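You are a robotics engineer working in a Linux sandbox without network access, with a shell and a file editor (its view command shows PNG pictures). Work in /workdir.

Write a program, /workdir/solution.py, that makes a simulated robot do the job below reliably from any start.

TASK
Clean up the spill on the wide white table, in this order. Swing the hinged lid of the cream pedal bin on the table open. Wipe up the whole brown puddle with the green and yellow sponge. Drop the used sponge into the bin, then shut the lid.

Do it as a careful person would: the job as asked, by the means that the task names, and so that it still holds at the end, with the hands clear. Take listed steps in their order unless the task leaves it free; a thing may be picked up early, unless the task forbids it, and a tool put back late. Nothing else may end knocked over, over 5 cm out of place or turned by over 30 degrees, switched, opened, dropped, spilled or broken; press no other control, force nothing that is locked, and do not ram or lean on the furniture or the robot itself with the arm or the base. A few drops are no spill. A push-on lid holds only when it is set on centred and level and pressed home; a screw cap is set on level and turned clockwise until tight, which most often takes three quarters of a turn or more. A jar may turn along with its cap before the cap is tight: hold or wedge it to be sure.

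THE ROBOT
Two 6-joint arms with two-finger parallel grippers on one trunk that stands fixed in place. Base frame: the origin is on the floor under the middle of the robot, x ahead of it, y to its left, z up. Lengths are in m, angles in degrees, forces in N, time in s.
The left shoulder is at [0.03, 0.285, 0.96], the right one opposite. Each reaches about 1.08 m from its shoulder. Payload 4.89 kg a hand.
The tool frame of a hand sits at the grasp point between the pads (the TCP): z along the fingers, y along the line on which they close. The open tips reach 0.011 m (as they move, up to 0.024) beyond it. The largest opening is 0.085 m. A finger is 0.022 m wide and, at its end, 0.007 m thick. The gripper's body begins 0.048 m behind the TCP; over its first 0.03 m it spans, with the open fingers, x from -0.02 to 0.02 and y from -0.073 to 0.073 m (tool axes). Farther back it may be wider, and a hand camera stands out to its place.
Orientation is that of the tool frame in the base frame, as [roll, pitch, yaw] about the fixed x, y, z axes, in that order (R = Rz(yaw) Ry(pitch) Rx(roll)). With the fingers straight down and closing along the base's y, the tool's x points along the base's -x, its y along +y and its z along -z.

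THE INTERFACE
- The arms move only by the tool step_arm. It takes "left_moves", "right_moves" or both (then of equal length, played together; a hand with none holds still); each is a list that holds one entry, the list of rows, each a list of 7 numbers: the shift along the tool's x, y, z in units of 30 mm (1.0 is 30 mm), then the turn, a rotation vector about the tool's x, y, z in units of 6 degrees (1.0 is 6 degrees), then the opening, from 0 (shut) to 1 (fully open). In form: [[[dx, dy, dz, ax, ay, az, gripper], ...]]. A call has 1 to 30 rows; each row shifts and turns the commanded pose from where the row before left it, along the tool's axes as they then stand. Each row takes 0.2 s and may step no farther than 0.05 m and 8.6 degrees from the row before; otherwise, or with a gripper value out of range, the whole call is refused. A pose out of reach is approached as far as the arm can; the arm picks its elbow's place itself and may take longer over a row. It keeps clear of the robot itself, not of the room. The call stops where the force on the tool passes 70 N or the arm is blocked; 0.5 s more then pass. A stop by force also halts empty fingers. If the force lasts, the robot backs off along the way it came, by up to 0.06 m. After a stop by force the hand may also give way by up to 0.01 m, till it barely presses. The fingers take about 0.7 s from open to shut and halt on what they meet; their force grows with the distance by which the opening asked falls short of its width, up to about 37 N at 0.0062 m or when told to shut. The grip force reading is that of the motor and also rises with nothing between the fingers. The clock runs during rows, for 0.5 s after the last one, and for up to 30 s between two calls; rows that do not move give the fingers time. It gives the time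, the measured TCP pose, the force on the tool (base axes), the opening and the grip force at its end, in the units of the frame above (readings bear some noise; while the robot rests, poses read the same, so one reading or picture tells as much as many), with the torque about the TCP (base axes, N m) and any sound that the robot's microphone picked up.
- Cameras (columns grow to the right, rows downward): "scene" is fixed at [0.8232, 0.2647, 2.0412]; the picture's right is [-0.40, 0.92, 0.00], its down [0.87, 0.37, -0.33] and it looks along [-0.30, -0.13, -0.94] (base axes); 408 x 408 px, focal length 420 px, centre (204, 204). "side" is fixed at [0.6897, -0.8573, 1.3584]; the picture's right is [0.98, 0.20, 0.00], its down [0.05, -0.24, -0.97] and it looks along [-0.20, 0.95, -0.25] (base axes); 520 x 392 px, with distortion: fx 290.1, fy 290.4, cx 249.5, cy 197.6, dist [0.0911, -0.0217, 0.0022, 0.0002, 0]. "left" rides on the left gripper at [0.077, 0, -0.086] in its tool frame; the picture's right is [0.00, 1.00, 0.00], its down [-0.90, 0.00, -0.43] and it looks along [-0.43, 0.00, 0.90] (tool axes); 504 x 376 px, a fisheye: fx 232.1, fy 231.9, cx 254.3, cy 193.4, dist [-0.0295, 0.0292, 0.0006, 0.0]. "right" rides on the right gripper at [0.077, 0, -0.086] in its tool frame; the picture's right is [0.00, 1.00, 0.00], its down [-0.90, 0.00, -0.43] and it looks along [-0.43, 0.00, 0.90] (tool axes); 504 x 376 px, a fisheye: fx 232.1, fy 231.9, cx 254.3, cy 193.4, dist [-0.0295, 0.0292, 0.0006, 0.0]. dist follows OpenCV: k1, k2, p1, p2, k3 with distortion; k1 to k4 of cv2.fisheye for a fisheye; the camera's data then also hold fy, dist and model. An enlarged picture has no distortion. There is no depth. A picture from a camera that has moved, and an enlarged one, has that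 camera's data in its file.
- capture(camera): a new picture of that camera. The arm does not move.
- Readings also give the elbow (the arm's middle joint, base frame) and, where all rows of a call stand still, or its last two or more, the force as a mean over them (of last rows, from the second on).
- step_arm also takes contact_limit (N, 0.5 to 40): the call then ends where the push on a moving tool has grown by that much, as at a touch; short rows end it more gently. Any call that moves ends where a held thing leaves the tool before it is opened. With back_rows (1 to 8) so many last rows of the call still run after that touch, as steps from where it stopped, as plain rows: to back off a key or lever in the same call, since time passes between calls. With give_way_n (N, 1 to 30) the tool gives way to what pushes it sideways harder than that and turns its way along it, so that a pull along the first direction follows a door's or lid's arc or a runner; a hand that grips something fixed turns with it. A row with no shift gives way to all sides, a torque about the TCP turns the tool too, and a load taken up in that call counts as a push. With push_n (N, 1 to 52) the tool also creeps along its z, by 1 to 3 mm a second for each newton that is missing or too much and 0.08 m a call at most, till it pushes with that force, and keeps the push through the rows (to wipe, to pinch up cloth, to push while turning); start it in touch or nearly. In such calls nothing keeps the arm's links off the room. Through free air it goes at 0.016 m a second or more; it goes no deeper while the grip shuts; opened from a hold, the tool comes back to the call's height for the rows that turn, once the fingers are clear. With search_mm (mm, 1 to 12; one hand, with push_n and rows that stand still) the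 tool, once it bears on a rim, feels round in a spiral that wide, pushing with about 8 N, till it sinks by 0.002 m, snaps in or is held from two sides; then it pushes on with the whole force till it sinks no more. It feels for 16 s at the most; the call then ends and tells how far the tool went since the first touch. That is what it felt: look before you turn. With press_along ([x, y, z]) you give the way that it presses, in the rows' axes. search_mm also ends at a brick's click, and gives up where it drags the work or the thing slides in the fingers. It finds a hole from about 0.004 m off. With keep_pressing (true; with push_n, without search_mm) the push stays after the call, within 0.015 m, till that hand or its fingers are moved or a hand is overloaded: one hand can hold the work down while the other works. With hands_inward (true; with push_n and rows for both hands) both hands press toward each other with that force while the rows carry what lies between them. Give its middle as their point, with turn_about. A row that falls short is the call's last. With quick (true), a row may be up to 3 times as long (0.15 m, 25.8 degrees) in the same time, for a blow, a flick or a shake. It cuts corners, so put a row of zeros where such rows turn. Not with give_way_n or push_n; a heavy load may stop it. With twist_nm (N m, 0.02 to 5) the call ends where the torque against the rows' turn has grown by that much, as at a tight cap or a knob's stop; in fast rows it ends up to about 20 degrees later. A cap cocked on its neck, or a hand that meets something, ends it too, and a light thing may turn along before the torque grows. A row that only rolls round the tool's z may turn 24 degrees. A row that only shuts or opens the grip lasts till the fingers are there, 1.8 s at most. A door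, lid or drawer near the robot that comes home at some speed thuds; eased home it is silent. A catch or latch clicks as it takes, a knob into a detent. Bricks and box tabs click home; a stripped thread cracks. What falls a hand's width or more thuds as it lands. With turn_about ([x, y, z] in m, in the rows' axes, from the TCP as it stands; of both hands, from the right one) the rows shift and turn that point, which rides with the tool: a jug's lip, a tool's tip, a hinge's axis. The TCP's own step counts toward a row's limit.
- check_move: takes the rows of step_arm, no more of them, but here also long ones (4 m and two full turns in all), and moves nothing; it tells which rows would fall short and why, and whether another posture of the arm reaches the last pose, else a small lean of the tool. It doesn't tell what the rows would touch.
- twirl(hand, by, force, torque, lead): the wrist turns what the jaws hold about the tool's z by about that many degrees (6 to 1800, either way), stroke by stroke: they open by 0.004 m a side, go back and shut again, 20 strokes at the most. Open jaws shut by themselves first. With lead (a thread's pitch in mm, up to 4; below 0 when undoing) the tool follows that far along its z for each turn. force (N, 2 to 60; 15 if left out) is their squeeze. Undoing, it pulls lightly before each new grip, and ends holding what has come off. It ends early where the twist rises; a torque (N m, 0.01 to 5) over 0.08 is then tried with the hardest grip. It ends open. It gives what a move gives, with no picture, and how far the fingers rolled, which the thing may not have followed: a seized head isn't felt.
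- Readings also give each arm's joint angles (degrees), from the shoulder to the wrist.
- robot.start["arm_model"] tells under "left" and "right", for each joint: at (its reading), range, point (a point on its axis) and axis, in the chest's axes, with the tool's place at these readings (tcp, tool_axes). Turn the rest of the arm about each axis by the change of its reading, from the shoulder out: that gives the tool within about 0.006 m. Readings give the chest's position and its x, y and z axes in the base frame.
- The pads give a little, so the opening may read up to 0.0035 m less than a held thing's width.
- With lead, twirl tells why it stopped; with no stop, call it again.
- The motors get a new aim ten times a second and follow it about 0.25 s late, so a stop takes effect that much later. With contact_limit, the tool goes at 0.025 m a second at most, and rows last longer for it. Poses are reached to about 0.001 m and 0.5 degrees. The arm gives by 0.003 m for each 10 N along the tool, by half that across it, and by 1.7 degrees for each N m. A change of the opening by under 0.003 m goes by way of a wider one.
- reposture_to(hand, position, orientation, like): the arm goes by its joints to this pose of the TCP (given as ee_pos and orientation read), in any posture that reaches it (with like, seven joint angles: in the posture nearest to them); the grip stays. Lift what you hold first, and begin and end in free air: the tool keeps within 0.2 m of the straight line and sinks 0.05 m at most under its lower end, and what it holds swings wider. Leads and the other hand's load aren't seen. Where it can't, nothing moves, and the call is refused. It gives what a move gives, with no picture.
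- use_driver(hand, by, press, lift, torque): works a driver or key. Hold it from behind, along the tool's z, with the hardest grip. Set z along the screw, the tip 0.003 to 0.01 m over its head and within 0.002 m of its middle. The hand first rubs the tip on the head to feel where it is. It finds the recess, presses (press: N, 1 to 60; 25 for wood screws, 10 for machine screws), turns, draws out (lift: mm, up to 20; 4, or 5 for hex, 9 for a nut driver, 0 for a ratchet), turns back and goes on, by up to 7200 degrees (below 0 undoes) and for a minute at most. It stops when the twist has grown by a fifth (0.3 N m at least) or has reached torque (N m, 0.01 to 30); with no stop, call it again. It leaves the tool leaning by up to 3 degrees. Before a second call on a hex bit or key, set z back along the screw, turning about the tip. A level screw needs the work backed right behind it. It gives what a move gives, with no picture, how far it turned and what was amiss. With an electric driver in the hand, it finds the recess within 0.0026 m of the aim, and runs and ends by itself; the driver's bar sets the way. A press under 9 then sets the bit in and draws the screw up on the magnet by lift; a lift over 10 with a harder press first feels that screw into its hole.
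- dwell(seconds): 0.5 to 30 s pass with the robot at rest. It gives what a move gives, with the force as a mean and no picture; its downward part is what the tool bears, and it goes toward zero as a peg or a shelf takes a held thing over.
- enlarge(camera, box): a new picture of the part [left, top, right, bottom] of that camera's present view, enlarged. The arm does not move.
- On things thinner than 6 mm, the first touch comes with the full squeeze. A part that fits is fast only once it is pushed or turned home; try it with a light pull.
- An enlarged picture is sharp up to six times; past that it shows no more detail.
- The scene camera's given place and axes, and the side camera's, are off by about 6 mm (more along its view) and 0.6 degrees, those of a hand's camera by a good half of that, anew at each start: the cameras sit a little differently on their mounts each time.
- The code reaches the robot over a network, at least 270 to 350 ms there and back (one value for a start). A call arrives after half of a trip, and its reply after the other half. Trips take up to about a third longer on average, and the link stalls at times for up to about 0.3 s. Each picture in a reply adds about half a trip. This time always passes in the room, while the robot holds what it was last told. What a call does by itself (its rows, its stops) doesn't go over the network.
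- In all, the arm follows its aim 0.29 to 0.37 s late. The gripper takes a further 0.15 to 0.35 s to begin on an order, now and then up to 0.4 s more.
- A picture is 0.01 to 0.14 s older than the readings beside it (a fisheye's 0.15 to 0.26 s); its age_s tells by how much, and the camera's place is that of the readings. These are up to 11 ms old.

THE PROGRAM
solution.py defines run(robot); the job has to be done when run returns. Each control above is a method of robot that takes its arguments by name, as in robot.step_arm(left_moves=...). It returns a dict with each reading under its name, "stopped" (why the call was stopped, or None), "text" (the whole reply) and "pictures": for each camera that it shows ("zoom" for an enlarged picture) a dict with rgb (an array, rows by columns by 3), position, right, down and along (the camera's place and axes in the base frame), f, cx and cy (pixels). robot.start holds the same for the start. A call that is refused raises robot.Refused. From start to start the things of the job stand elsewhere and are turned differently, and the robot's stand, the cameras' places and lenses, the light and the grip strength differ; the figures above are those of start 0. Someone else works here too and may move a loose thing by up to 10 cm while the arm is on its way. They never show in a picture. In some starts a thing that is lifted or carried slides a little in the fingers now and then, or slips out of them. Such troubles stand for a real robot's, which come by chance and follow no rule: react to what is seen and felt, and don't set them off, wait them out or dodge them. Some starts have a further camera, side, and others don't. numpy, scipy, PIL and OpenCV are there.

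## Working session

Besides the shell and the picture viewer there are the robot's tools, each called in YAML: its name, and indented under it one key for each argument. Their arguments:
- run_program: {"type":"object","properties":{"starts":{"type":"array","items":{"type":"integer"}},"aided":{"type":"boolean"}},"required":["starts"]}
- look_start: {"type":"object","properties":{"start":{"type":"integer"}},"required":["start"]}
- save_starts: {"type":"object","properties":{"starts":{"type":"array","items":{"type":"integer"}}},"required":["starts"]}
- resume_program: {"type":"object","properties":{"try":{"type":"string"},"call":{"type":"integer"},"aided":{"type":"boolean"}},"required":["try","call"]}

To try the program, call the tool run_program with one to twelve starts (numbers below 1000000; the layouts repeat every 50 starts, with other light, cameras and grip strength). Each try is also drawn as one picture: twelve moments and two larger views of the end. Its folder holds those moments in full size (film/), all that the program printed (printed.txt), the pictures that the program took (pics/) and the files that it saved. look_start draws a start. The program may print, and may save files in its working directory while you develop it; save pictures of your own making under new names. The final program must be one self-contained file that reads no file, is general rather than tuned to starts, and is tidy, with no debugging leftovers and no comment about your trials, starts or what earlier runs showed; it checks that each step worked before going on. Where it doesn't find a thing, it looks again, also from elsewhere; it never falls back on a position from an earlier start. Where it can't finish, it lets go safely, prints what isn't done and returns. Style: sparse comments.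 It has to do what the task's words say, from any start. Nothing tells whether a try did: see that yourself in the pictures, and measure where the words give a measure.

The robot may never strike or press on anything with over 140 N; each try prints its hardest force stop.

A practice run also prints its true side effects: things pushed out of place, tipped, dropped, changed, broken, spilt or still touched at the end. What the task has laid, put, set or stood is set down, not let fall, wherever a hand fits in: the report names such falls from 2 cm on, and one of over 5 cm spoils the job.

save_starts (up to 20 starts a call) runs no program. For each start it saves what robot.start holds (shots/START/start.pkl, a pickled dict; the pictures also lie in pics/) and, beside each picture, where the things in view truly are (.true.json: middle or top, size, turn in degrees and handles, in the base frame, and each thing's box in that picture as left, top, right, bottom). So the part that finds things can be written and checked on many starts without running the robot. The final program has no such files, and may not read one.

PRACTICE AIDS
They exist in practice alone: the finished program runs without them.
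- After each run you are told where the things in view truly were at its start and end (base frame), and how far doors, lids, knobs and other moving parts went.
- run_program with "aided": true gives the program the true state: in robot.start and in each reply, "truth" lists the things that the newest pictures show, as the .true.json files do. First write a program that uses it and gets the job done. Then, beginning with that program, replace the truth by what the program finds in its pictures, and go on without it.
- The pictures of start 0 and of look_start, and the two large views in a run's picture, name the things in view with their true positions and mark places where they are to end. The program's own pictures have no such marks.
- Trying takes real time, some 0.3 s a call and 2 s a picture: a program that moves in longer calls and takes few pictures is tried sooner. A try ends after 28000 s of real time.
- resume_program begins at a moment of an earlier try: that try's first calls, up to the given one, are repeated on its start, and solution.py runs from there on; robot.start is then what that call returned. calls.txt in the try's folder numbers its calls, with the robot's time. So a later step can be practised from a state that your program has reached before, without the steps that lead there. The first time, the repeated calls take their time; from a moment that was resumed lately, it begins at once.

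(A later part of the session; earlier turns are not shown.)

```bash
cd /workdir && ls && wc -l p1.py p2.py p3.py p4.py dbg.py && cat p1.py
```

```text
build.sh
chk.py
dbg.py
ds.py
e1.py
e2.py
e3.py
e4.py
e5.py
e6.py
e7.py
ed.py
feas.py
inj.py
kin.py
lay.py
lib0.py
mock.py
mont.py
mp.py
p1.py
p1_old.py
p2.py
p3.py
p4.py
pics
pr.sh
runs
shots
solution.py
start0
summ.py
t1.py
t10.py
t11.py
t12.py
t13.py
t14.py
t15.py
t16.py
t17.py
t18.py
t19.py
t2.py
t3.py
t4.py
t5.py
t6.py
t7.py
t8.py
t9.py
v
  518 p1.py
   71 p2.py
  321 p3.py
  356 p4.py
   41 dbg.py
 1307 total
"""Open the pedal bin, wipe up the puddle, drop the sponge into the bin and shut the lid.

Lengths are in metres and angles in degrees, in the base frame unless named otherwise.
"""
from dataclasses import dataclass, replace

import cv2
import numpy as np
from scipy.ndimage import binary_fill_holes, map_coordinates
from scipy.optimize import minimize
from scipy.spatial.transform import Rotation

UP = np.array([0.0, 0.0, 1.0])

# Sizes of the things of the job.
TABLE_Z, TABLE_FRONT = 0.745, 0.47
SPONGE_LENGTH, SPONGE_WIDTH, SPONGE_HEIGHT, GREEN_LAYER = 0.09, 0.06, 0.032, 0.008
BIN_RADIUS, RIM_Z, HINGE_Z = 0.126, 1.09, 1.094
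TAB_Z, TAB_REACH, TAB_HALF_WIDTH = 1.096, 0.145, 0.0375
LID_OPEN = 90.0

# Sizes and joint ranges of the arms.
SIDE = {"left": 1, "right": -1}
OTHER = {"left": "right", "right": "left"}
UPPER_ARM, FOREARM, WRIST_OFFSET, WRIST_LINK, HAND_LENGTH = 0.425, 0.392, 0.134, 0.1, 0.242
JOINT_MIN = np.array([-170.0, -95.0, 2.0, -66.0, -170.0, -175.0])
JOINT_MAX = np.array([170.0, 112.0, 164.0, 273.0, 170.0, 175.0])
FULL_OPENING, FINGER_TIP = 0.085, 0.023
CAMERA_AT, CAMERA_TILT = np.array([0.077, 0.0, -0.086]), 25.5

# How the work is done.
CAGE_OPENING, STAND_OFF = 0.04, 0.055
GRASP_Z, HOVER_Z = TABLE_Z + 0.03, TABLE_Z + 0.195
SQUEEZE = 0.7  # share of the sponge's width that is left between the fingers
WIPE_FORCE, WIPE_MARGIN = 2.5, 0.018


class Failed(Exception):
    """A step of the job could not be done."""


class NoWay(Failed):
    """An arm has no free way to a pose."""


# ---------------------------------------------------------------- geometry

def sin(degrees):
    return np.sin(np.radians(degrees))


def cos(degrees):
    return np.cos(np.radians(degrees))


def norm(v):
    return np.linalg.norm(v, axis=-1)


def dot(a, b):
    return (a * b).sum(-1)


def col(a):
    return np.asarray(a, float)[..., None]


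def vec(*parts):
    return np.stack(np.broadcast_arrays(*parts), -1).astype(float)


def ramp(x, start, end):
    return np.clip((np.asarray(x, float) - start) / (end - start), 0, 1)


def level(heading):
    return vec(cos(heading), sin(heading), 0)


def bearing(v):
    return np.degrees(np.arctan2(v[..., 1], v[..., 0]))


def tool_axes(z, y):
    return np.stack(np.broadcast_arrays(np.cross(y, z), y, z), -1)


def turned(v, axis, angle):
    return (v * col(cos(angle)) + np.cross(axis, v) * col(sin(angle))
            + axis * col(dot(axis, v) * (1 - cos(angle))))


def pointing_down(yaw, lean=0.0, toward=0.0):
    """Tool axes with the camera on the side `yaw` and the fingers leaning toward a heading."""
    axis = level(np.add(toward, -90))
    return tool_axes(turned(-UP, axis, lean), turned(level(np.add(yaw, -90)), axis, lean))


def outside(*gaps):
    """Signed distance to a solid, from the distances beyond each of its faces."""
    gaps = vec(*gaps)
    return norm(np.maximum(gaps, 0)) + np.minimum(gaps.max(-1), 0)


# ---------------------------------------------------------------- arm model

def shoulder(hand):
    return np.array([0.06, 0.42 * SIDE[hand], 0.96])


def joints_for(hand, position, axes):
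    """Joint angles in the elbow-up posture; NaN where the pose is out of reach."""
    side, x, z = SIDE[hand], axes[..., 0], axes[..., 2]
    wrist = position - HAND_LENGTH * z - shoulder(hand)
    with np.errstate(invalid="ignore", divide="ignore"):
        swing = bearing(wrist) + side * np.degrees(np.arcsin(WRIST_OFFSET / norm(wrist[..., :2])))
        ahead, across = level(swing), level(swing + 90)
        link = np.cross(z, across)
        link /= col(norm(link))
        end = wrist - WRIST_LINK * link
        far, high = dot(end, ahead), end[..., 2]
        elbow = np.arccos((far ** 2 + high ** 2 - UPPER_ARM ** 2 - FOREARM ** 2) / (2 * UPPER_ARM * FOREARM))
        lift = np.arctan2(far, high) - np.arctan2(FOREARM * np.sin(elbow), UPPER_ARM + FOREARM * np.cos(elbow))
        pitch = lift + elbow - np.arctan2(-link[..., 2], dot(link, ahead))
        yaw = np.arccos(np.clip(-side * dot(z, across), -1, 1))
        roll = side * np.arctan2(dot(np.cross(link, x), z), -dot(link, x))
    q = np.degrees(vec(-side * np.radians(swing), lift, elbow, pitch, yaw, roll))
    q[..., 3] = (q[..., 3] + 76) % 360 - 76
    return q


def arm_frames(hand, q):
    """Tool position and axes, and the arm's joint places and directions."""
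    side = SIDE[hand]
    ahead, across = level(-side * q[..., 0]), level(90 - side * q[..., 0])
    slope = q[..., 1] + q[..., 2]
    elbow = shoulder(hand) + UPPER_ARM * (col(sin(q[..., 1])) * ahead + col(cos(q[..., 1])) * UP)
    end = elbow + FOREARM * (col(sin(slope)) * ahead + col(cos(slope)) * UP)
    link = turned(ahead, across, slope - q[..., 3])
    z = col(sin(q[..., 4])) * np.cross(across, link) - side * col(cos(q[..., 4])) * across
    x = turned(-link, z, -side * q[..., 5])
    position = end - side * WRIST_OFFSET * across + WRIST_LINK * link + HAND_LENGTH * z
    return position, tool_axes(z, np.cross(z, x)), (elbow, end, -side * across, link)


def tool_pose(hand, q):
    return arm_frames(hand, q)[:2]


def arm_spheres(hand, q):
    """Spheres that cover the upper arm, the forearm and the wrist, as (centres, radii) each."""
    position, axes, (elbow, end, inward, link) = arm_frames(hand, q)
    root, bend = shoulder(hand) + 0 * elbow, end + WRIST_OFFSET * inward
    upper = [root - 0.1 * UP, root] + [root + k * (elbow - root) + 0.138 * inward for k in np.linspace(0, 1, 7)]
    fore = [elbow + k * (end - elbow) for k in np.linspace(0, 1, 8)]
    wrist = [end - 0.02 * inward, end + 0.065 * inward, bend - 0.025 * link, bend + 0.04 * link]
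    wrist += [position - k * axes[..., 2] for k in (0.265, 0.21)]
    return [(np.stack(part, -2), np.full(len(part), radius))
            for part, radius in ((upper, 0.068), (fore, 0.055), (wrist, 0.05))]


def hand_spheres(position, axes, opening, fingers=True, sponge=False):
    half = opening / 2
    parts = [(0, 0, -0.17, 0.045), (0, 0, -0.135, 0.045), (0, 0, -0.1, 0.042),
             (0.082, 0, -0.097, 0.033), (0.05, 0, -0.125, 0.025)]
    for s in (-1, 1):
        parts.append((0, s * (0.03 + half / 2), -0.072, 0.026))
        if fingers:
            parts += [(0, s * (half + 0.013), -0.036, 0.022), (0, s * (half + 0.003), -0.008, 0.013),
                      (0, s * (half + 0.003), 0.011, 0.013)]
        if sponge:
            parts += [(x, s * 0.014, 0.018, 0.022) for x in (-0.028, 0, 0.028)]
    parts = np.array(parts)
    return position[..., None, :] + parts[:, :3] @ np.swapaxes(axes, -1, -2), parts[:, 3]


def joined(parts):
    return np.concatenate([p[0] for p in parts], -2), np.concatenate([p[1] for p in parts])


def gap_between(a, b):
    return (norm(a[0][..., :, None, :] - b[0][..., None, :, :]) - a[1][:, None] - b[1]).min((-1, -2))


def posture_ease(q):
    """1 or more for a relaxed posture, 0 at the margin of a joint limit or a singularity."""
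    ease = np.minimum.reduce([(np.minimum(q - JOINT_MIN, JOINT_MAX - q).min(-1) - 4) / 20,
                              (q[..., 2] - 12) / 25, (78 - abs(q[..., 4] - 90)) / 25])
    return np.nan_to_num(ease, nan=-9)


# ---------------------------------------------------------------- room model

def lid_top(radius):
    """Height of the lid's upper face over the middle of the tab."""
    return np.where(radius < BIN_RADIUS + 0.002, 0.011 + 0.018 * (1 - (radius / BIN_RADIUS) ** 2), 0.003)


@dataclass(frozen=True)
class Bin:
    centre: np.ndarray
    heading: float  # from the hinge to the tab
    angle: float = 0.0

    def lid_frame(self):
        """Middle of the lid, and its axes: toward the tab, along the hinge, out of its top."""
        front, across = level(self.heading), level(self.heading + 90)
        out, top = turned(front, -across, self.angle), turned(UP, -across, self.angle)
        hinge = vec(*self.centre, HINGE_Z) - BIN_RADIUS * front
        return hinge + BIN_RADIUS * out + (TAB_Z - HINGE_Z) * top, tool_axes(top, across)

    def distance(self, points):
        offset, z = points - vec(*self.centre, 0), points[..., 2]
        front, across = offset @ level(self.heading), abs(offset @ level(self.heading + 90))
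        wall = outside(abs(np.hypot(front, across) - 0.12) - 0.008, z - HINGE_Z)
        pedal = outside(abs(front - 0.15) - 0.028, across - 0.048, z - 0.8)
        hinge = outside(abs(front + 0.128) - 0.014, across - 0.04, abs(z - 1.08) - 0.03)
        middle, axes = self.lid_frame()
        r, t, n = np.moveaxis((points - middle[..., None, :]) @ axes, -1, 0)
        radius = np.hypot(r, t)
        lid = outside(radius - BIN_RADIUS, -n - 0.004, n - lid_top(np.minimum(radius, BIN_RADIUS)))
        tab = outside(abs(r - 0.13) - 0.016, abs(t) - TAB_HALF_WIDTH, abs(n) - 0.003)
        return np.minimum.reduce([wall, pedal, hinge, lid, tab])


@dataclass(frozen=True)
class Room:
    """What one arm has to keep clear of."""
    hand: str
    bin: Bin
    other_arm: tuple
    opening: float = FULL_OPENING
    sponge: bool = False
    fingers: bool = True
    work_spots: tuple = ()  # where the hand may come down
    lowest: float = TABLE_Z - 0.05

    def bounds(self, points):
        x, y, z = np.moveaxis(points, -1, 0)
        floor = 0.88 + 0.12 * ramp(x, 0.7, 0.9)
        for spot in self.work_spots:
            floor = np.minimum(floor, self.lowest + 2 * np.maximum(norm(points[..., :2] - spot) - 0.13, 0))
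        mast = outside(abs(x + 0.07) - 0.07, abs(y) - 0.04 - 0.08 * ramp(z, 1.3, 1.4), z - 1.6)
        return np.minimum.reduce([z - floor, 1.79 - z, 0.95 - abs(y), mast])

    def clearance(self, q):
        upper, fore, wrist = arm_spheres(self.hand, q)
        position, axes = tool_pose(self.hand, q)
        hand = hand_spheres(position, axes, self.opening, self.fingers, self.sponge)
        centres, radii = moving = joined([(upper[0][..., 3:, :], upper[1][3:]), fore, wrist, hand])
        gaps = [(np.minimum(self.bounds(centres), self.bin.distance(centres)) - radii).min(-1),
                gap_between(moving, self.other_arm) - 0.03,
                gap_between(joined([wrist, hand]), upper) - 0.01, gap_between(hand, fore) - 0.005]
        if self.sponge:  # keep it over the table in case it slips
            gaps.append(np.maximum(position[..., 0] - TABLE_FRONT - 0.03, 0.01 * ramp(position[..., 0], 0.4, 0.5)))
        return np.nan_to_num(np.minimum.reduce(gaps), nan=-1)

    def ease(self, q):
        """Up to 1 with room to spare and a relaxed posture, 0 or less where the arm should not go."""
        return np.minimum(np.minimum(posture_ease(q), 1), (self.clearance(q) - 0.008) / 0.03)


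def whole_arm(hand, q):
    return joined(arm_spheres(hand, q) + [hand_spheres(*tool_pose(hand, q), FULL_OPENING)])


# ---------------------------------------------------------------- planning

def best_poses(room, low, high, build, samples=3000):
    """Search parameters for the pose sequence that the arm follows with the most room to spare.

    build(parameters) gives positions, axes, an ease of its own and a cost. Returns the
    candidates that work, best first, as (score, parameters).
    """
    rng = np.random.default_rng(0)
    low, high = np.array(low, float), np.array(high, float)
    kept, kept_scores, kept_ease = np.empty((0, len(low))), np.empty(0), np.empty(0)
    trial = rng.uniform(low, high, (samples, len(low)))
    for spread in (0.15, 0.1, 0.06, 0.03, 0):
        position, axes, ease, cost = build(trial)
        q = joints_for(room.hand, position, axes)
        ease = np.minimum(np.minimum(ease, 1), posture_ease(q).min(1))
        jump = np.nan_to_num(abs(np.diff(q, axis=1))).max((1, 2), initial=0)
        ease = np.minimum(ease, (45 - jump) / 15)
        pick = np.argsort(cost - ease)[:max(300, 4000 // q.shape[1])]
        ease = np.minimum(ease[pick], room.ease(q[pick]).min(1))
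        kept, kept_ease = np.vstack([kept, trial[pick]]), np.append(kept_ease, ease)
        kept_scores = np.append(kept_scores, ease - cost[pick] - (ease <= 0))
        order = np.argsort(-kept_scores)
        seeds = kept[rng.choice(order[:40], samples // 3)]
        trial = np.clip(seeds + spread * (high - low) * rng.normal(size=seeds.shape), low, high)
    return [(kept_scores[i], kept[i]) for i in order if kept_ease[i] > 0]


def between(start, end, step):
    count = int(abs(end - start).max() / step) + 1
    return start + col(np.linspace(0, 1, count + 1)) * (end - start)


def find_path(room, start, goal):
    """Joint waypoints from start to goal that keep clear of the room, or None."""
    ends = np.array([start, goal])
    end_gap, end_ease = room.clearance(ends) - 0.003, posture_ease(ends) - 0.02

    def is_free(a, b):
        q = between(a, b, 1.5)
        leeway = ramp(abs(q[:, None] - ends).max(-1), 4, 20)
        gap = np.minimum((end_gap + 0.04 * leeway).min(1), 0.03)
        ease = np.minimum((end_ease + 0.3 * leeway).min(1), 0.2)
        return (posture_ease(q) >= ease).all() and (room.clearance(q) >= gap).all()

    def trace(tree, index):
        return [] if index is None else trace(tree, tree[index][1]) + [tree[index][0]]

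    def nearest(tree, q):
        return int(norm((np.array([node[0] for node in tree]) - q) * [2, 2, 1.5, 1, 1, 0.5]).argmin())

    if is_free(start, goal):
        return [start, goal]
    rng = np.random.default_rng(0)
    low, high = ends.min(0) - 45, ends.max(0) + 45
    trees = [[(start, None)], [(goal, None)]]
    for attempt in range(2500):
        grown, other = trees[attempt % 2], trees[1 - attempt % 2]
        aim = rng.uniform(low, high)
        parent = nearest(grown, aim)
        q = grown[parent][0]
        q = q + (aim - q) * min(1, rng.uniform(8, 35) / abs(aim - q).max())
        if not is_free(grown[parent][0], q):
            continue
        grown.append((q, parent))
        meet = nearest(other, q)
        if is_free(q, other[meet][0]):
            path = trace(grown, len(grown) - 1) + trace(other, meet)[::-1]
            break
    else:
        return None
    path = path[::-1] if attempt % 2 else path
    for _ in range(60):
        if len(path) == 2:
            break
        i, j = sorted(rng.choice(len(path) - 1, 2, replace=False))
        a, b = (path[k] + rng.uniform() * (path[k + 1] - path[k]) for k in (i, j))
        if is_free(a, b):
            path = path[:i + 1] + [a, b] + path[j + 1:]
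    short = [0]
    while short[-1] < len(path) - 1:
        i = short[-1]
        short.append(next(j for j in range(len(path) - 1, i, -1) if j == i + 1 or is_free(path[i], path[j])))
    return [path[i] for i in short]


def cage_poses(bin_, style, shutting, angle, slack=0.0, back=0.0):
    """Poses with the lid's tab loose between the fingers, and the play that it has there.

    style holds the hand's turn and pitch against the shut and the open lid, its roll against the
    open lid and the camera's side. The lid lies on the lower finger at slack 0 and is midway
    between the fingers at 0.5; back draws the hand off along the fingers. For shutting, the
    upper finger reaches the tab too, to push the lid over its balance.
    """
    turn0, turn1, pitch0, pitch1, roll, side = np.moveaxis(style[..., None], -2, 0)
    part = np.asarray(angle) / LID_OPEN
    turn, pitch = turn0 + part * (turn1 - turn0), pitch0 + part * (pitch1 - pitch0)
    ahead = vec(-cos(turn), sin(turn), 0)
    z = col(cos(pitch)) * ahead - col(sin(pitch)) * UP
    y = turned(col(sin(pitch)) * ahead + col(cos(pitch)) * UP, z, part * roll)
    pad = np.array([(x, 0, -d) for x in (-0.011, 0, 0.011) for d in np.linspace(0, 0.06, 16)])
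    pad = pad @ np.swapaxes(tool_axes(z, y), -1, -2)
    lower, upper = (pad + s * CAGE_OPENING / 2 * y[..., None, :] for s in (-1, 1))

    both = shutting * ramp(angle, 15, 60)
    lead = (2 * both * (pitch < 0) - 1) * CAGE_OPENING / 2 * sin(pitch)
    t = -(0.018 + lead) * sin(turn) - 0.01 * sin(2 * turn)
    depth = BIN_RADIUS + 0.0055
    r_lower, r_upper = ((np.sqrt(np.maximum(depth ** 2 - (f[..., 1] + col(t)) ** 2, 0)) - f[..., 0]).max(-1)
                        for f in (lower, upper))
    tip = vec(r_lower + both * np.minimum(r_upper - r_lower, 0), t, 0)

    def over_lid(finger):
        r, t, n = np.moveaxis(finger + tip[..., None, :], -1, 0)
        radius = np.hypot(r, t)
        return (radius < BIN_RADIUS + 0.002) | ((r < TAB_REACH + 0.002) & (abs(t) < TAB_HALF_WIDTH + 0.002)), n, radius

    covered, n, _ = over_lid(lower)
    support = np.where(covered, n, -0.1).max(-1) + 0.003
    covered, n, radius = over_lid(upper)
    play = np.where(covered, n - lid_top(radius), 0.04).min(-1) - support
    tip[..., 2] = -support - slack * play
    middle, lid = replace(bin_, angle=np.asarray(angle, float)).lid_frame()
    local = tip - z * col(FINGER_TIP + np.asarray(back))
    return middle + (lid @ local[..., None])[..., 0], lid @ tool_axes(z, y * col(np.where(side < 0, -1, 1))), play


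def lid_styles(room, shutting):
    """Ways in which this hand can swing the lid all the way, best first."""
    angle = np.array([0, 0, *np.linspace(0, LID_OPEN, 10), LID_OPEN])
    slack = np.array([0.5, 0.5] + [0] * 10 + [0.5])
    back = np.array([STAND_OFF] + [0] * 11 + [STAND_OFF])

    def build(style):
        position, axes, play = cage_poses(room.bin, style, shutting, angle, slack, back)
        twist = abs(style[:, 1] - style[:, 0]) / 2 + abs(style[:, 2:4]).sum(1) + 1.5 * abs(style[:, 4])
        return position, axes, (play.min(1) - 0.012) / 0.012, twist / 250

    swinging = replace(room, bin=replace(room.bin, angle=angle), opening=CAGE_OPENING, fingers=False)
    return best_poses(swinging, [-85, -85, 0, -50, -30, -1], [85, 85, 35, 35, 30, 1], build)


def drop_pose(bin_, choice):
    """The pose with the held sponge over the bin's mouth."""
    off, heading, height, yaw, lean, toward = np.moveaxis(choice, -1, 0)
    axes = pointing_down(yaw, lean, toward)
    sponge = vec(*bin_.centre, RIM_Z) + col(off) * level(heading) + col(height) * UP
    return sponge - 0.02 * axes[..., 2], axes


def drop_choices(room):
    def build(choice):
        position, axes = drop_pose(room.bin, choice[:, None])
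        cost = 8 * choice[:, 0] + 3 * abs(choice[:, 2]) + choice[:, 4] / 300
        return position, axes, (0.45 - abs(axes[:, 0, 2, 1])) / 0.25, cost

    holding = replace(room, opening=FULL_OPENING, sponge=True)
    return best_poses(holding, [0, -270, -0.02, -270, 0, -180], [0.045, 270, 0.15, 270, 80, 180], build, 20000)


def view_pose(room, target, choice):
    """The pose in which the hand's camera sees the target above the fingers and what they hold."""
    distance, yaw, lean, toward = np.moveaxis(choice, -1, 0)
    sight = pointing_down(yaw, lean, toward)
    y = sight[..., 1]
    axes = tool_axes(turned(sight[..., 2], y, CAMERA_TILT - (30 if room.sponge else 14)), y)
    return target - col(distance) * sight[..., 2] - axes @ CAMERA_AT, axes


def view_choices(room, start, target, near, along, right=None):
    """Views of the target from a distance of near or more, best with the camera's axes as given."""
    def build(choice):
        position, axes = view_pose(room, target, choice[:, None])
        sight = pointing_down(*choice[:, 1:].T)
        way = np.nan_to_num(abs(joints_for(room.hand, position, axes)[:, 0] - start)).max(-1)
        turn = way / 600 if right is None else norm(sight[..., 1] - right)
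        return position, axes, 1, 1.5 * norm(sight[..., 2] - along) + choice[:, 0] - near + turn

    return best_poses(room, [near, -270, 0, -270], [near + 0.17, 270, 50, 270], build, 4500)


def grasp_pose(sponge, choice, z):
    """The pose with the fingers across the sponge's width, at the height z."""
    yaw, lean, toward = np.moveaxis(choice, -1, 0)
    yaw = sponge.heading + 180 * np.round((yaw - sponge.heading) / 180)
    axes = pointing_down(yaw, lean, toward)
    return vec(*sponge.centre, z) - 0.015 * axes[..., 2] * [1, 1, 0], axes


def grasp_choices(room, sponge):
    def build(choice):
        choice[:, 0] = sponge.heading + 180 * np.round((choice[:, 0] - sponge.heading) / 180)
        position, axes = grasp_pose(sponge, choice[:, None], np.array([HOVER_Z, GRASP_Z]))
        camera = position[:, 0] + axes[:, 0] @ CAMERA_AT
        outward = ramp(camera[:, 0], 0.7, 1.0) + ramp(abs(camera[:, 1]), 0.45, 0.75)
        return position, axes, 1, choice[:, 1] / 12 + outward

    return best_poses(replace(room, work_spots=(sponge.centre,)), [-270, 0, -180], [270, 18, 180], build, 1500)


def sweep(spots, yaw, width):
    """Points of lanes on which the sponge, moving across its length, passes over all the spots."""
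    u, v = spots @ level(yaw)[:2], spots @ level(yaw + 90)[:2]

    def ends(values, reach, least):
        middle, half = (values.min() + values.max()) / 2, max(np.ptp(values) / 2 - reach, least)
        return middle - half, middle + half

    first, last = ends(u, SPONGE_LENGTH / 2 - WIPE_MARGIN, 0)
    corners = []
    for lane in np.linspace(first, last, int(np.ceil((last - first) / 0.035)) + 1):
        covered = v[abs(u - lane) < SPONGE_LENGTH / 2]
        if len(covered):
            stroke = ends(covered, width / 2 - WIPE_MARGIN - 0.005, 0.02)[::1 if len(corners) % 4 else -1]
            corners += [lane * level(yaw) + end * level(yaw + 90) + GRASP_Z * UP for end in stroke]
    return np.vstack([between(a, b, 0.01)[:-1] for a, b in zip(corners, corners[1:])] + [corners[-1]])


def wiping_choices(room, start, spots, width, gap):
    """Round trips that wipe the spots twice, with their tool axes; the sponge stays gap away from the bin."""
    outline = np.array([(x, y, 0) for x in np.linspace(-0.5, 0.5, 5) for y in (-0.55, 0, 0.55)])
    room = replace(room, sponge=False, work_spots=(spots.mean(0),))
    choices = []
    for yaw in range(-180, 180, 10):
        path, axes = sweep(spots, yaw, width), pointing_down(yaw)
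        footprint = path[:, None] + (outline * [SPONGE_LENGTH, width, 0]) @ axes.T
        excess = np.maximum(gap - room.bin.distance(footprint).min(1), 0)
        path += col(excess) * level(bearing(path - vec(*room.bin.centre, 0)))
        q = joints_for(room.hand, path + col([[0], [0.5], [1]]) * (HOVER_Z - GRASP_Z) * UP, axes)
        ease = room.ease(q)
        entry = (ease.min(0) + norm(path[:, :2] - room.bin.centre)).argmax()
        ease = min(ease[0].min(), ease[:, entry].min())
        if ease > 0:
            tour = np.vstack([path[entry:], path[-2::-1], path[1:entry + 1]])
            choices.append((ease - 20 * excess.max() - abs(q[2, entry] - start).max() / 600, (tour, axes)))
    return sorted(choices, key=lambda choice: -choice[0])


def laying_place(places, giver, taker=None):
    """The best place and tool axes for one arm to lay the sponge down, and for another to take it."""
    axes = pointing_down(np.arange(0, 360, 20))
    best, best_score = None, -np.inf
    for place in places:
        position = vec(*place, np.array([[GRASP_Z], [HOVER_Z]]))
        ease, *other = (replace(room, work_spots=(place,)).ease(joints_for(room.hand, position, axes)).min(0)
                        for room in (giver, taker) if room)
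        for either_way in other:
            ease = np.minimum(ease, np.maximum(either_way, np.roll(either_way, len(axes) // 2)))
        score = ease.max() - 2 * abs(place[0] - TABLE_FRONT - 0.14)
        if ease.max() > 0 and score > best_score:
            best, best_score = (place, axes[ease.argmax()]), score
    return best
```

```bash
cd /workdir && cat p2.py p3.py
```

```text
from p1 import *


# ---------------------------------------------------------------- moving

class Arms:
    """The robot's arms, moved through poses in the base frame."""

    def __init__(self, robot):
        self.robot = robot
        self.reading = robot.start
        self.aim = {hand: self.pose(hand) for hand in SIDE}
        self.opening = {hand: min(self.reading[f"{hand}_opening"], FULL_OPENING) for hand in SIDE}

    def pose(self, hand):
        axes = Rotation.from_euler("xyz", self.reading[f"{hand}_orientation"], degrees=True).as_matrix()
        return np.array(self.reading[f"{hand}_ee_pos"]), axes

    def joints(self, hand):
        return np.delete(self.reading[f"{hand}_joint angles"], 2)

    def follow(self, hand, poses, step=0.045, turn=8.0, **options):
        """Go through the poses in straight lines. False if the robot stopped on the way."""
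        position, axes = self.aim[hand]
        rows = []
        for next_position, next_axes in poses:
            shift, spin = next_position - position, Rotation.from_matrix(axes.T @ next_axes).as_rotvec(degrees=True)
            count = max(1, int(np.ceil(max(norm(shift) / step, norm(spin) / turn))))
            for _ in range(count):
                row = [*(shift @ axes / count / 0.03), *(spin / count / 6), self.opening[hand] / FULL_OPENING]
                rows.append([float(value) for value in row])
                axes = axes @ Rotation.from_rotvec(spin / count, degrees=True).as_matrix()
            position, axes = next_position, next_axes
        for first in range(0, len(rows), 30):
            self.reading = self.robot.step_arm(**{f"{hand}_moves": [rows[first:first + 30]]}, **options)
            if self.reading["stopped"]:
                self.aim[hand] = self.pose(hand)
                return False
        on_course = "push_n" not in options and self.is_at(hand, (position, axes), 0.0025, 0.8)
        self.aim[hand] = (position, axes) if on_course else self.pose(hand)
        return True

    def is_at(self, hand, pose, distance=0.008, angle=3.0):
        position, axes = self.pose(hand)
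        twist = np.degrees(Rotation.from_matrix(axes.T @ pose[1]).magnitude())
        return norm(position - pose[0]) < distance and twist < angle

    def shift(self, hand, by, **options):
        position, axes = self.aim[hand]
        return self.follow(hand, [(position + by, axes)], **options)

    def grip(self, hand, opening):
        if opening != self.opening[hand]:
            self.opening[hand] = opening
            self.follow(hand, [self.aim[hand]] * 2)

    def follow_joints(self, hand, path):
        poses = []
        for start, end in zip(path, path[1:]):
            q = between(start, end, 0.25)
            position, axes = tool_pose(hand, q)
            spin = Rotation.from_matrix(np.swapaxes(axes[:-1], 1, 2) @ axes[1:]).magnitude()
            effort = np.maximum(norm(np.diff(position, axis=0)) / 0.042, np.maximum(np.degrees(spin), 0.25) / 7.5)
            total = np.cumsum(effort)
            marks = np.linspace(0, total[-1], int(np.ceil(total[-1])) + 1)[1:]
            picked = np.minimum(np.searchsorted(total, marks) + 1, len(q) - 1)
            poses += [(position[i], axes[i]) for i in [*picked, -1]]
        return self.follow(hand, poses[:-1], step=0.049, turn=8.5)

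    def capture(self, camera):
        return self.robot.capture(camera=camera)["pictures"][camera]
from p2 import *


# ---------------------------------------------------------------- seeing

class View:
    """A picture of a hand's fisheye camera, with the robot's own parts masked out."""

    def __init__(self, picture, own_parts):
        self.camera = picture
        self.eye = np.asarray(picture["position"], float)
        self.axes = np.array([picture["right"], picture["down"], picture["along"]], float)
        self.rgb = picture["rgb"].astype(np.float32)
        self.grey = self.rgb.mean(2)
        rows, columns = np.indices(self.grey.shape)
        lens = np.hypot(columns - picture["cx"], rows - picture["cy"]) < 1.05 * picture["f"]
        mask = lens.astype(np.uint8)
        for centre, radius in zip(*own_parts):
            way = centre - self.eye
            if norm(way) > 1.2 * radius and way @ self.axes[2] > 0:
                way, size = way / norm(way), np.degrees(np.arcsin(radius / norm(way)))
                side = np.cross(way, self.axes[2] + [0.01, 0.02, 0])
                rim = turned(turned(way, side / norm(side), size), way, np.arange(0, 360, 20))
                cv2.fillPoly(mask, [self.pixel(self.eye + rim).round().astype(np.int32)], 0)
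        self.usable = mask.astype(np.float32)
        self.white = self.table_colour()

    def table_colour(self):
        plain = (self.usable > 0) & (np.ptp(self.rgb, axis=2) < 0.2 * self.grey + 1)
        plain &= self.grey >= np.percentile(self.grey[plain], 50)
        return np.median(self.rgb[plain], 0)

    def pixel(self, points):
        x, y, z = np.moveaxis((points - self.eye) @ self.axes.T, -1, 0)
        radius = np.hypot(x, y) + 1e-9
        angle = np.arctan2(radius, z)
        scale = angle * np.polyval([*self.camera["dist"][::-1], 1], np.minimum(angle, 1.5) ** 2) / radius
        return vec(self.camera["f"] * scale * x + self.camera["cx"] - 0.5,
                   self.camera["fy"] * scale * y + self.camera["cy"] - 0.5)

    def sample(self, image, points):
        return map_coordinates(image, np.moveaxis(self.pixel(points), -1, 0)[::-1], order=1)

    def shows(self, points):
        return self.sample(self.usable, points) > 0.99

    def plan_view(self, centre, half, step, height):
        """Points of a level grid, their colours against the table's white, and which are in sight."""
        x, y = np.meshgrid(*(np.arange(c - h, c + h, step) for c, h in zip(centre, half)), indexing="ij")
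        points = vec(x, y, height)
        colours = vec(*(self.sample(self.rgb[..., k], points) for k in range(3))) / self.white
        return points, colours, self.shows(points)


def disc(radius):
    return cv2.getStructuringElement(cv2.MORPH_ELLIPSE, (2 * int(radius) + 1,) * 2)


def refine(misfit, start, steps):
    simplex = start + np.vstack([np.zeros(len(steps)), np.diag(steps)])
    return minimize(misfit, start, method="Nelder-Mead",
                    options={"initial_simplex": simplex, "xatol": 0.02, "fatol": 1e-3}).x


def hsv(colours):
    return np.moveaxis(cv2.cvtColor(colours.astype(np.float32), cv2.COLOR_RGB2HSV), -1, 0)


def sponge_colours(colours):
    """Masks of the sponge's green and of its yellow."""
    hue, saturation, value = hsv(colours)
    return ((hue > 62) & (hue < 175) & (saturation > 0.3) & (value > 0.07),
            (hue > 39) & (hue <= 62) & (saturation > 0.38) & (value > 0.15))


def behind_bin(points, eye, centre):
    start, way = points[..., :2] - centre, eye - points
    a, b = dot(way[..., :2], way[..., :2]), dot(start, way[..., :2])
    spread = b * b - a * (dot(start, start) - (BIN_RADIUS - 0.003) ** 2)
    entry = (-b - np.sqrt(np.maximum(spread, 0))) / a
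    return (spread > 0) & (entry > 0) & (entry < 1) & (points[..., 2] + entry * way[..., 2] < 1.1)


def ring(radius, z):
    return radius * level(np.arange(0, 360, 8)) + z * UP


def body_edges(margin):
    """Pairs of a dark and a light point, in the bin's own frame, along its upper and lower band."""
    return np.concatenate([(ring(BIN_RADIUS, 1.086), ring(BIN_RADIUS, 1.076 - 2 * margin)),
                           (ring(BIN_RADIUS, 0.762), ring(BIN_RADIUS, 0.782 + 3 * margin))], 1)


def ring_edges(is_open, margin):
    """Those pairs, and more round the mouth or the shut lid."""
    if is_open:
        top = ring(0.112 - margin, 1.092), ring(0.121, 1.092)
    else:
        top = ring(BIN_RADIUS, 1.088), ring(BIN_RADIUS - margin, 1.098 + margin)
    return np.concatenate([body_edges(margin), top], 1)


def box_edges(near, far, half_width, z, margin):
    """Dark and light points along the front and the sides of a level plate."""
    across, along = np.linspace(-1, 1, 9) * (half_width - 0.008), np.linspace(near, far - 0.006, 3)
    edge = np.vstack([vec(far, across, z), vec(along, half_width, z), vec(along, -half_width, z)])
    out = np.repeat([[1, 0, 0], [0, 1, 0], [0, -1, 0]], [9, 3, 3], 0)
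    return np.array([edge - margin * out, edge + margin * out])


def heading_edges(is_open, margin):
    """Such pairs on the pedal, the hinge and the shut lid's tab."""
    side = np.repeat([-1, 1], 3)
    height = np.tile([1.06, 1.066, 1.072], 2)[:, None] * UP
    turn = np.degrees(margin / BIN_RADIUS)
    back, rim = level(np.linspace(167, 193, 7)), level(np.linspace(-14, 14, 9))
    pairs = [box_edges(0.14, 0.176, 0.046, 0.787, 2 * margin + 0.002),
             [0.129 * level(180 + side * (17.5 - turn)) + height, 0.127 * level(180 + side * (17.5 + turn)) + height],
             [0.13 * back + (1.06 + 2 * margin) * UP, BIN_RADIUS * back + (1.05 - 2 * margin) * UP]]
    if is_open:
        pairs += [[0.128 * back + 1.101 * UP, 0.128 * back + 1.14 * UP]] * 2
    else:
        pairs += [box_edges(0.131, TAB_REACH + 0.001, TAB_HALF_WIDTH, TAB_Z - 0.001, margin),
                  [(BIN_RADIUS + margin) * rim + 1.099 * UP, (BIN_RADIUS - margin) * rim + 1.101 * UP]]
    return np.concatenate(pairs, 1)


def edge_match(view, poses, edges):
    """For bin poses (x, y, heading): the summed contrast at the edges, and how many are in sight."""
    x, y, heading = np.moveaxis(np.asarray(poses, float)[..., None, None], -3, 0)
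    r, t, z = np.moveaxis(edges, -1, 0)
    points = vec(x + r * cos(heading) - t * sin(heading), y + r * sin(heading) + t * cos(heading), z)
    seen = (view.shows(points) & ~behind_bin(points, view.eye, vec(x, y))).all(-2)
    dark, light = np.moveaxis(view.sample(view.grey, points), -2, 0)
    contrast = np.tanh(3 * (light - dark) / (0.5 * view.white.mean() + light))
    return (contrast * seen).sum(-1), seen.sum(-1)


def best_match(views, xs, ys, headings, edges):
    poses = np.stack(np.meshgrid(xs, ys, headings, indexing="ij"), -1).reshape(-1, 3)
    chunks = np.array_split(poses, len(poses) // 2000 + 1)
    scores = [sum(edge_match(view, chunk, edges)[0] for view in views) for chunk in chunks]
    return poses[np.concatenate(scores).argmax()]


def search_bin(views, angle):
    """The likeliest rough place and heading of the bin anywhere on the table."""
    pose = best_match(views, np.arange(0.45, 1.0, 0.008), np.arange(-0.7, 0.75, 0.008), [0],
                      ring_edges(angle > 0, 0.006))
    return orient_bin(views, Bin(pose[:2], 0.0, angle))


def orient_bin(views, guess):
    """The bin with the heading that suits the views best, each view with a small shift of its own."""
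    is_open, near = guess.angle > 0, np.arange(-0.015, 0.016, 0.005)
    places = guess.centre + np.array([(x, y) for x in near for y in near])
    headings = np.arange(-180, 180, 3)
    poses = vec(places[:, :1], places[:, 1:], headings)
    rings = np.array([edge_match(view, poses[:, :1], ring_edges(is_open, 0.004))[0] for view in views])
    marks = np.array([edge_match(view, poses, heading_edges(is_open, 0.004))[0] for view in views])
    best = (rings + marks).max(1).sum(0).argmax()
    return Bin(places[(rings + marks).sum(0)[:, best].argmax()], headings[best], guess.angle)


def fit_bin(view, guess):
    """The bin's exact pose near a guess."""
    is_open = guess.angle > 0
    fine = np.concatenate([ring_edges(is_open, 0.002), heading_edges(is_open, 0.002)], 1)
    rough = np.concatenate([ring_edges(is_open, 0.004), heading_edges(is_open, 0.004), fine], 1)
    near, turns = np.linspace(-0.021, 0.021, 15), np.linspace(-12, 12, 17) * (not is_open)
    x, y, _ = best_match([view], guess.centre[0] + near, guess.centre[1] + near, guess.heading + turns[::2], rough)
    pose = best_match([view], x + near / 3, y + near / 3, guess.heading + turns, fine)
    pose = refine(lambda p: -edge_match(view, p, fine)[0], pose, [0.002, 0.002, 2])
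    return Bin(pose[:2], pose[2], guess.angle)


def clarity(view, bin_):
    """How clearly the view shows the parts that give the bin's heading, up to 1."""
    total, count = edge_match(view, [*bin_.centre, bin_.heading], heading_edges(bin_.angle > 0, 0.004))
    return total / max(count, 10)


def body_place(view, expected, trust=0.0):
    """Where the view shows the bin's body; the expected place is kept unless another beats it by trust."""
    near = np.linspace(-0.12, 0.12, 61)
    places = expected + vec(*np.meshgrid(near, near)).reshape(-1, 2)
    scores = edge_match(view, vec(*places.T, 0), body_edges(0.005))[0]
    return expected if scores[norm(places - expected) < 0.012].max() + trust > scores.max() else places[scores.argmax()]


def mouth_darkness(view, bin_):
    """The share of the bin's mouth that is dark: nearly all when it is open, none when it is shut."""
    points = vec(*bin_.centre, RIM_Z) + np.concatenate([r * level(np.arange(0, 360, 10)) for r in (0.08, 0.1)])
    grey = view.sample(view.grey, points)[view.shows(points)]
    return (grey < 0.3 * view.white.mean()).mean() if len(grey) > 20 else np.nan


def sponge_in_bin(view, bin_):
    """Whether a solid patch of the sponge's colours shows in the bin, whose inside is dim."""
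    points, colours, seen = view.plan_view(bin_.centre, (0.11, 0.11), 0.002, RIM_Z)
    inside = seen & (norm(points[..., :2] - bin_.centre) < 0.105)
    green, yellow = sponge_colours(cv2.GaussianBlur(colours, (0, 0), 1.5) * 8 + 0.02)
    return cv2.erode(((green | yellow) & inside).astype(np.uint8), np.ones((8, 8), np.uint8)).any()


@dataclass(frozen=True)
class Sponge:
    centre: np.ndarray
    heading: float  # of its long side
    width: float
    height: float

    def is_like(self, other):
        return (norm(self.centre - other.centre) < 0.03 and abs(sin(self.heading - other.heading)) < 0.35
                and self.width == other.width)


def sponge_sized_patches(view, mask):
    """Patches without their thin spurs, each with its place on the table and how solid it is."""
    count, labels = cv2.connectedComponents(cv2.morphologyEx(np.uint8(mask), cv2.MORPH_CLOSE, disc(1)))
    step = 0.003
    grid = vec(*np.meshgrid(np.arange(0.4, 1.1, step), np.arange(-0.9, 0.9, step)), TABLE_Z + 0.02)
    on_table = map_coordinates(labels, np.moveaxis(view.pixel(grid), -1, 0)[::-1], order=0)
    areas = np.bincount(on_table.ravel(), minlength=count) * step ** 2
    for label in np.flatnonzero((areas > 0.002) & (areas < 0.016)):
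        whole = np.uint8(labels == label)
        patch = cv2.morphologyEx(whole, cv2.MORPH_OPEN, disc(cv2.distanceTransform(whole, cv2.DIST_L2, 3).max() / 4)) > 0
        corners = np.argwhere(patch)[:, None, ::-1] + [(-0.5, -0.5), (-0.5, 0.5), (0.5, -0.5), (0.5, 0.5)]
        outline = cv2.convexHull(np.float32(corners).reshape(-1, 2))
        solid = min(1, patch.sum() ** 2 / whole.sum() / cv2.contourArea(outline) / 0.95)
        yield patch, outline, grid[on_table == label].mean(0)[:2], solid


def fit_box(view, outline, middle, width, bottom, top):
    """The overlap of the outline with the best-placed box of the sponge's length, and that box's pose."""
    corners = np.array([(x * (SPONGE_LENGTH - 0.002), y * (width - 0.001), z)
                        for x in (-0.5, 0.5) for y in (-0.5, 0.5) for z in (bottom, top)])

    def misfit(pose):
        box = vec(*pose[:2], TABLE_Z) + turned(corners, UP, pose[2])
        hull = cv2.convexHull(np.float32(view.pixel(box)))
        shared = cv2.intersectConvexConvex(hull, outline)[0]
        return -shared / (cv2.contourArea(hull) + cv2.contourArea(outline) - shared)

    best = min((refine(misfit, [*middle, heading], [0.005, 0.005, 15]) for heading in (0, 45, 90, 135)), key=misfit)
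    return -misfit(best), best


def find_sponge(view, near=None):
    """Match the sponge, lying flat or on its edge, or else its green layer alone, to coloured patches.

    A patch has to show some green unless it lies near the given place.
    """
    green, yellow = sponge_colours(view.rgb / view.white)
    shapes = [(green | yellow, SPONGE_WIDTH, 0, SPONGE_HEIGHT, 0), (green | yellow, SPONGE_HEIGHT, 0, SPONGE_WIDTH, 0.04),
              (green, SPONGE_WIDTH, SPONGE_HEIGHT - GREEN_LAYER, SPONGE_HEIGHT, 0.08)]
    best, best_score = None, 0.75
    for mask, width, bottom, top, handicap in shapes:
        for patch, outline, middle, solid in sponge_sized_patches(view, mask):
            if green[patch].mean() > 0.04 or (near is not None and norm(middle - near) < 0.04):
                overlap, pose = fit_box(view, outline, middle, width, bottom, top)
                score = overlap * solid - handicap
                if score > best_score:
                    best, best_score = Sponge(pose[:2], pose[2], width, top), score
    return best


def brown(colours):
    hue, saturation, value = hsv(colours)
    return (hue > 8) & (hue < 39) & (saturation > 0.17) & (value > 0.35)


def white(colours):
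    _, saturation, value = hsv(colours)
    return (saturation < 0.15) & (value > 0.45)


def bare_places(views, bin_):
    """Points (x, y) near the robot with room for the sponge, where nothing else lies on the table."""
    bare = False
    for view in views:
        points, colours, seen = view.plan_view((TABLE_FRONT + 0.16, 0), (0.16, 0.5), 0.005, TABLE_Z)
        sponge = cv2.dilate(np.logical_or(*sponge_colours(colours)).astype(np.uint8), np.ones((7, 7))) > 0
        bare = bare | ((white(colours) | sponge) & seen & ~behind_bin(points, view.eye, bin_.centre))
    roomy = cv2.erode(bare.astype(np.uint8), disc(13), borderValue=0) > 0
    return points[13::8, ::8][roomy[13::8, ::8]][:, :2]


def find_puddle(view, bin_):
    """Points (x, y) of the broad brown patch that lies on the white table, or None."""
    step = 0.002
    points, colours, seen = view.plan_view((0.7, 0), (0.32, 0.75), step, TABLE_Z)
    seen &= ~behind_bin(points, view.eye, bin_.centre)
    mask = binary_fill_holes(brown(colours) & seen).astype(np.uint8)  # glare leaves holes
    table = white(colours) & seen
    count, labels = cv2.connectedComponents(cv2.morphologyEx(mask, cv2.MORPH_OPEN, disc(5)))
    best, best_score = None, 0.001
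    for label in range(1, count):
        core = (labels == label).astype(np.uint8)
        grown = cv2.dilate(core, disc(5)) > 0
        around = (cv2.dilate(core, disc(10)) > 0) & ~grown
        patch = grown & (mask > 0)
        score = patch.sum() * step ** 2 * table[around].mean() ** 4
        if score > best_score and np.median(colours[patch].max(1)) > 0.5:
            best, best_score = points[patch][:, :2], score
    return best


def wet_spots(view, puddle, bin_):
    """Brown points where the puddle was or next to it; None if part of that place is out of sight."""
    step = 0.0015
    points, colours, seen = view.plan_view(puddle.mean(0), np.ptp(puddle, axis=0) / 2 + 0.05, step, TABLE_Z)
    seen &= ~behind_bin(points, view.eye, bin_.centre)
    place = np.zeros(seen.shape, np.uint8)
    cells = np.int32(np.round((puddle - points[0, 0, :2]) / step))[:, ::-1]
    cv2.fillConvexPoly(place, cv2.convexHull(np.ascontiguousarray(cells)), 1)
    if seen[place > 0].mean() < 0.98:
        return None
    place = cv2.dilate(place, disc(17)) > 0
    stain = (brown(colours) & seen & place).astype(np.uint8)
    return points[cv2.morphologyEx(stain, cv2.MORPH_OPEN, np.ones((2, 2), np.uint8)) > 0][:, :2]
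```

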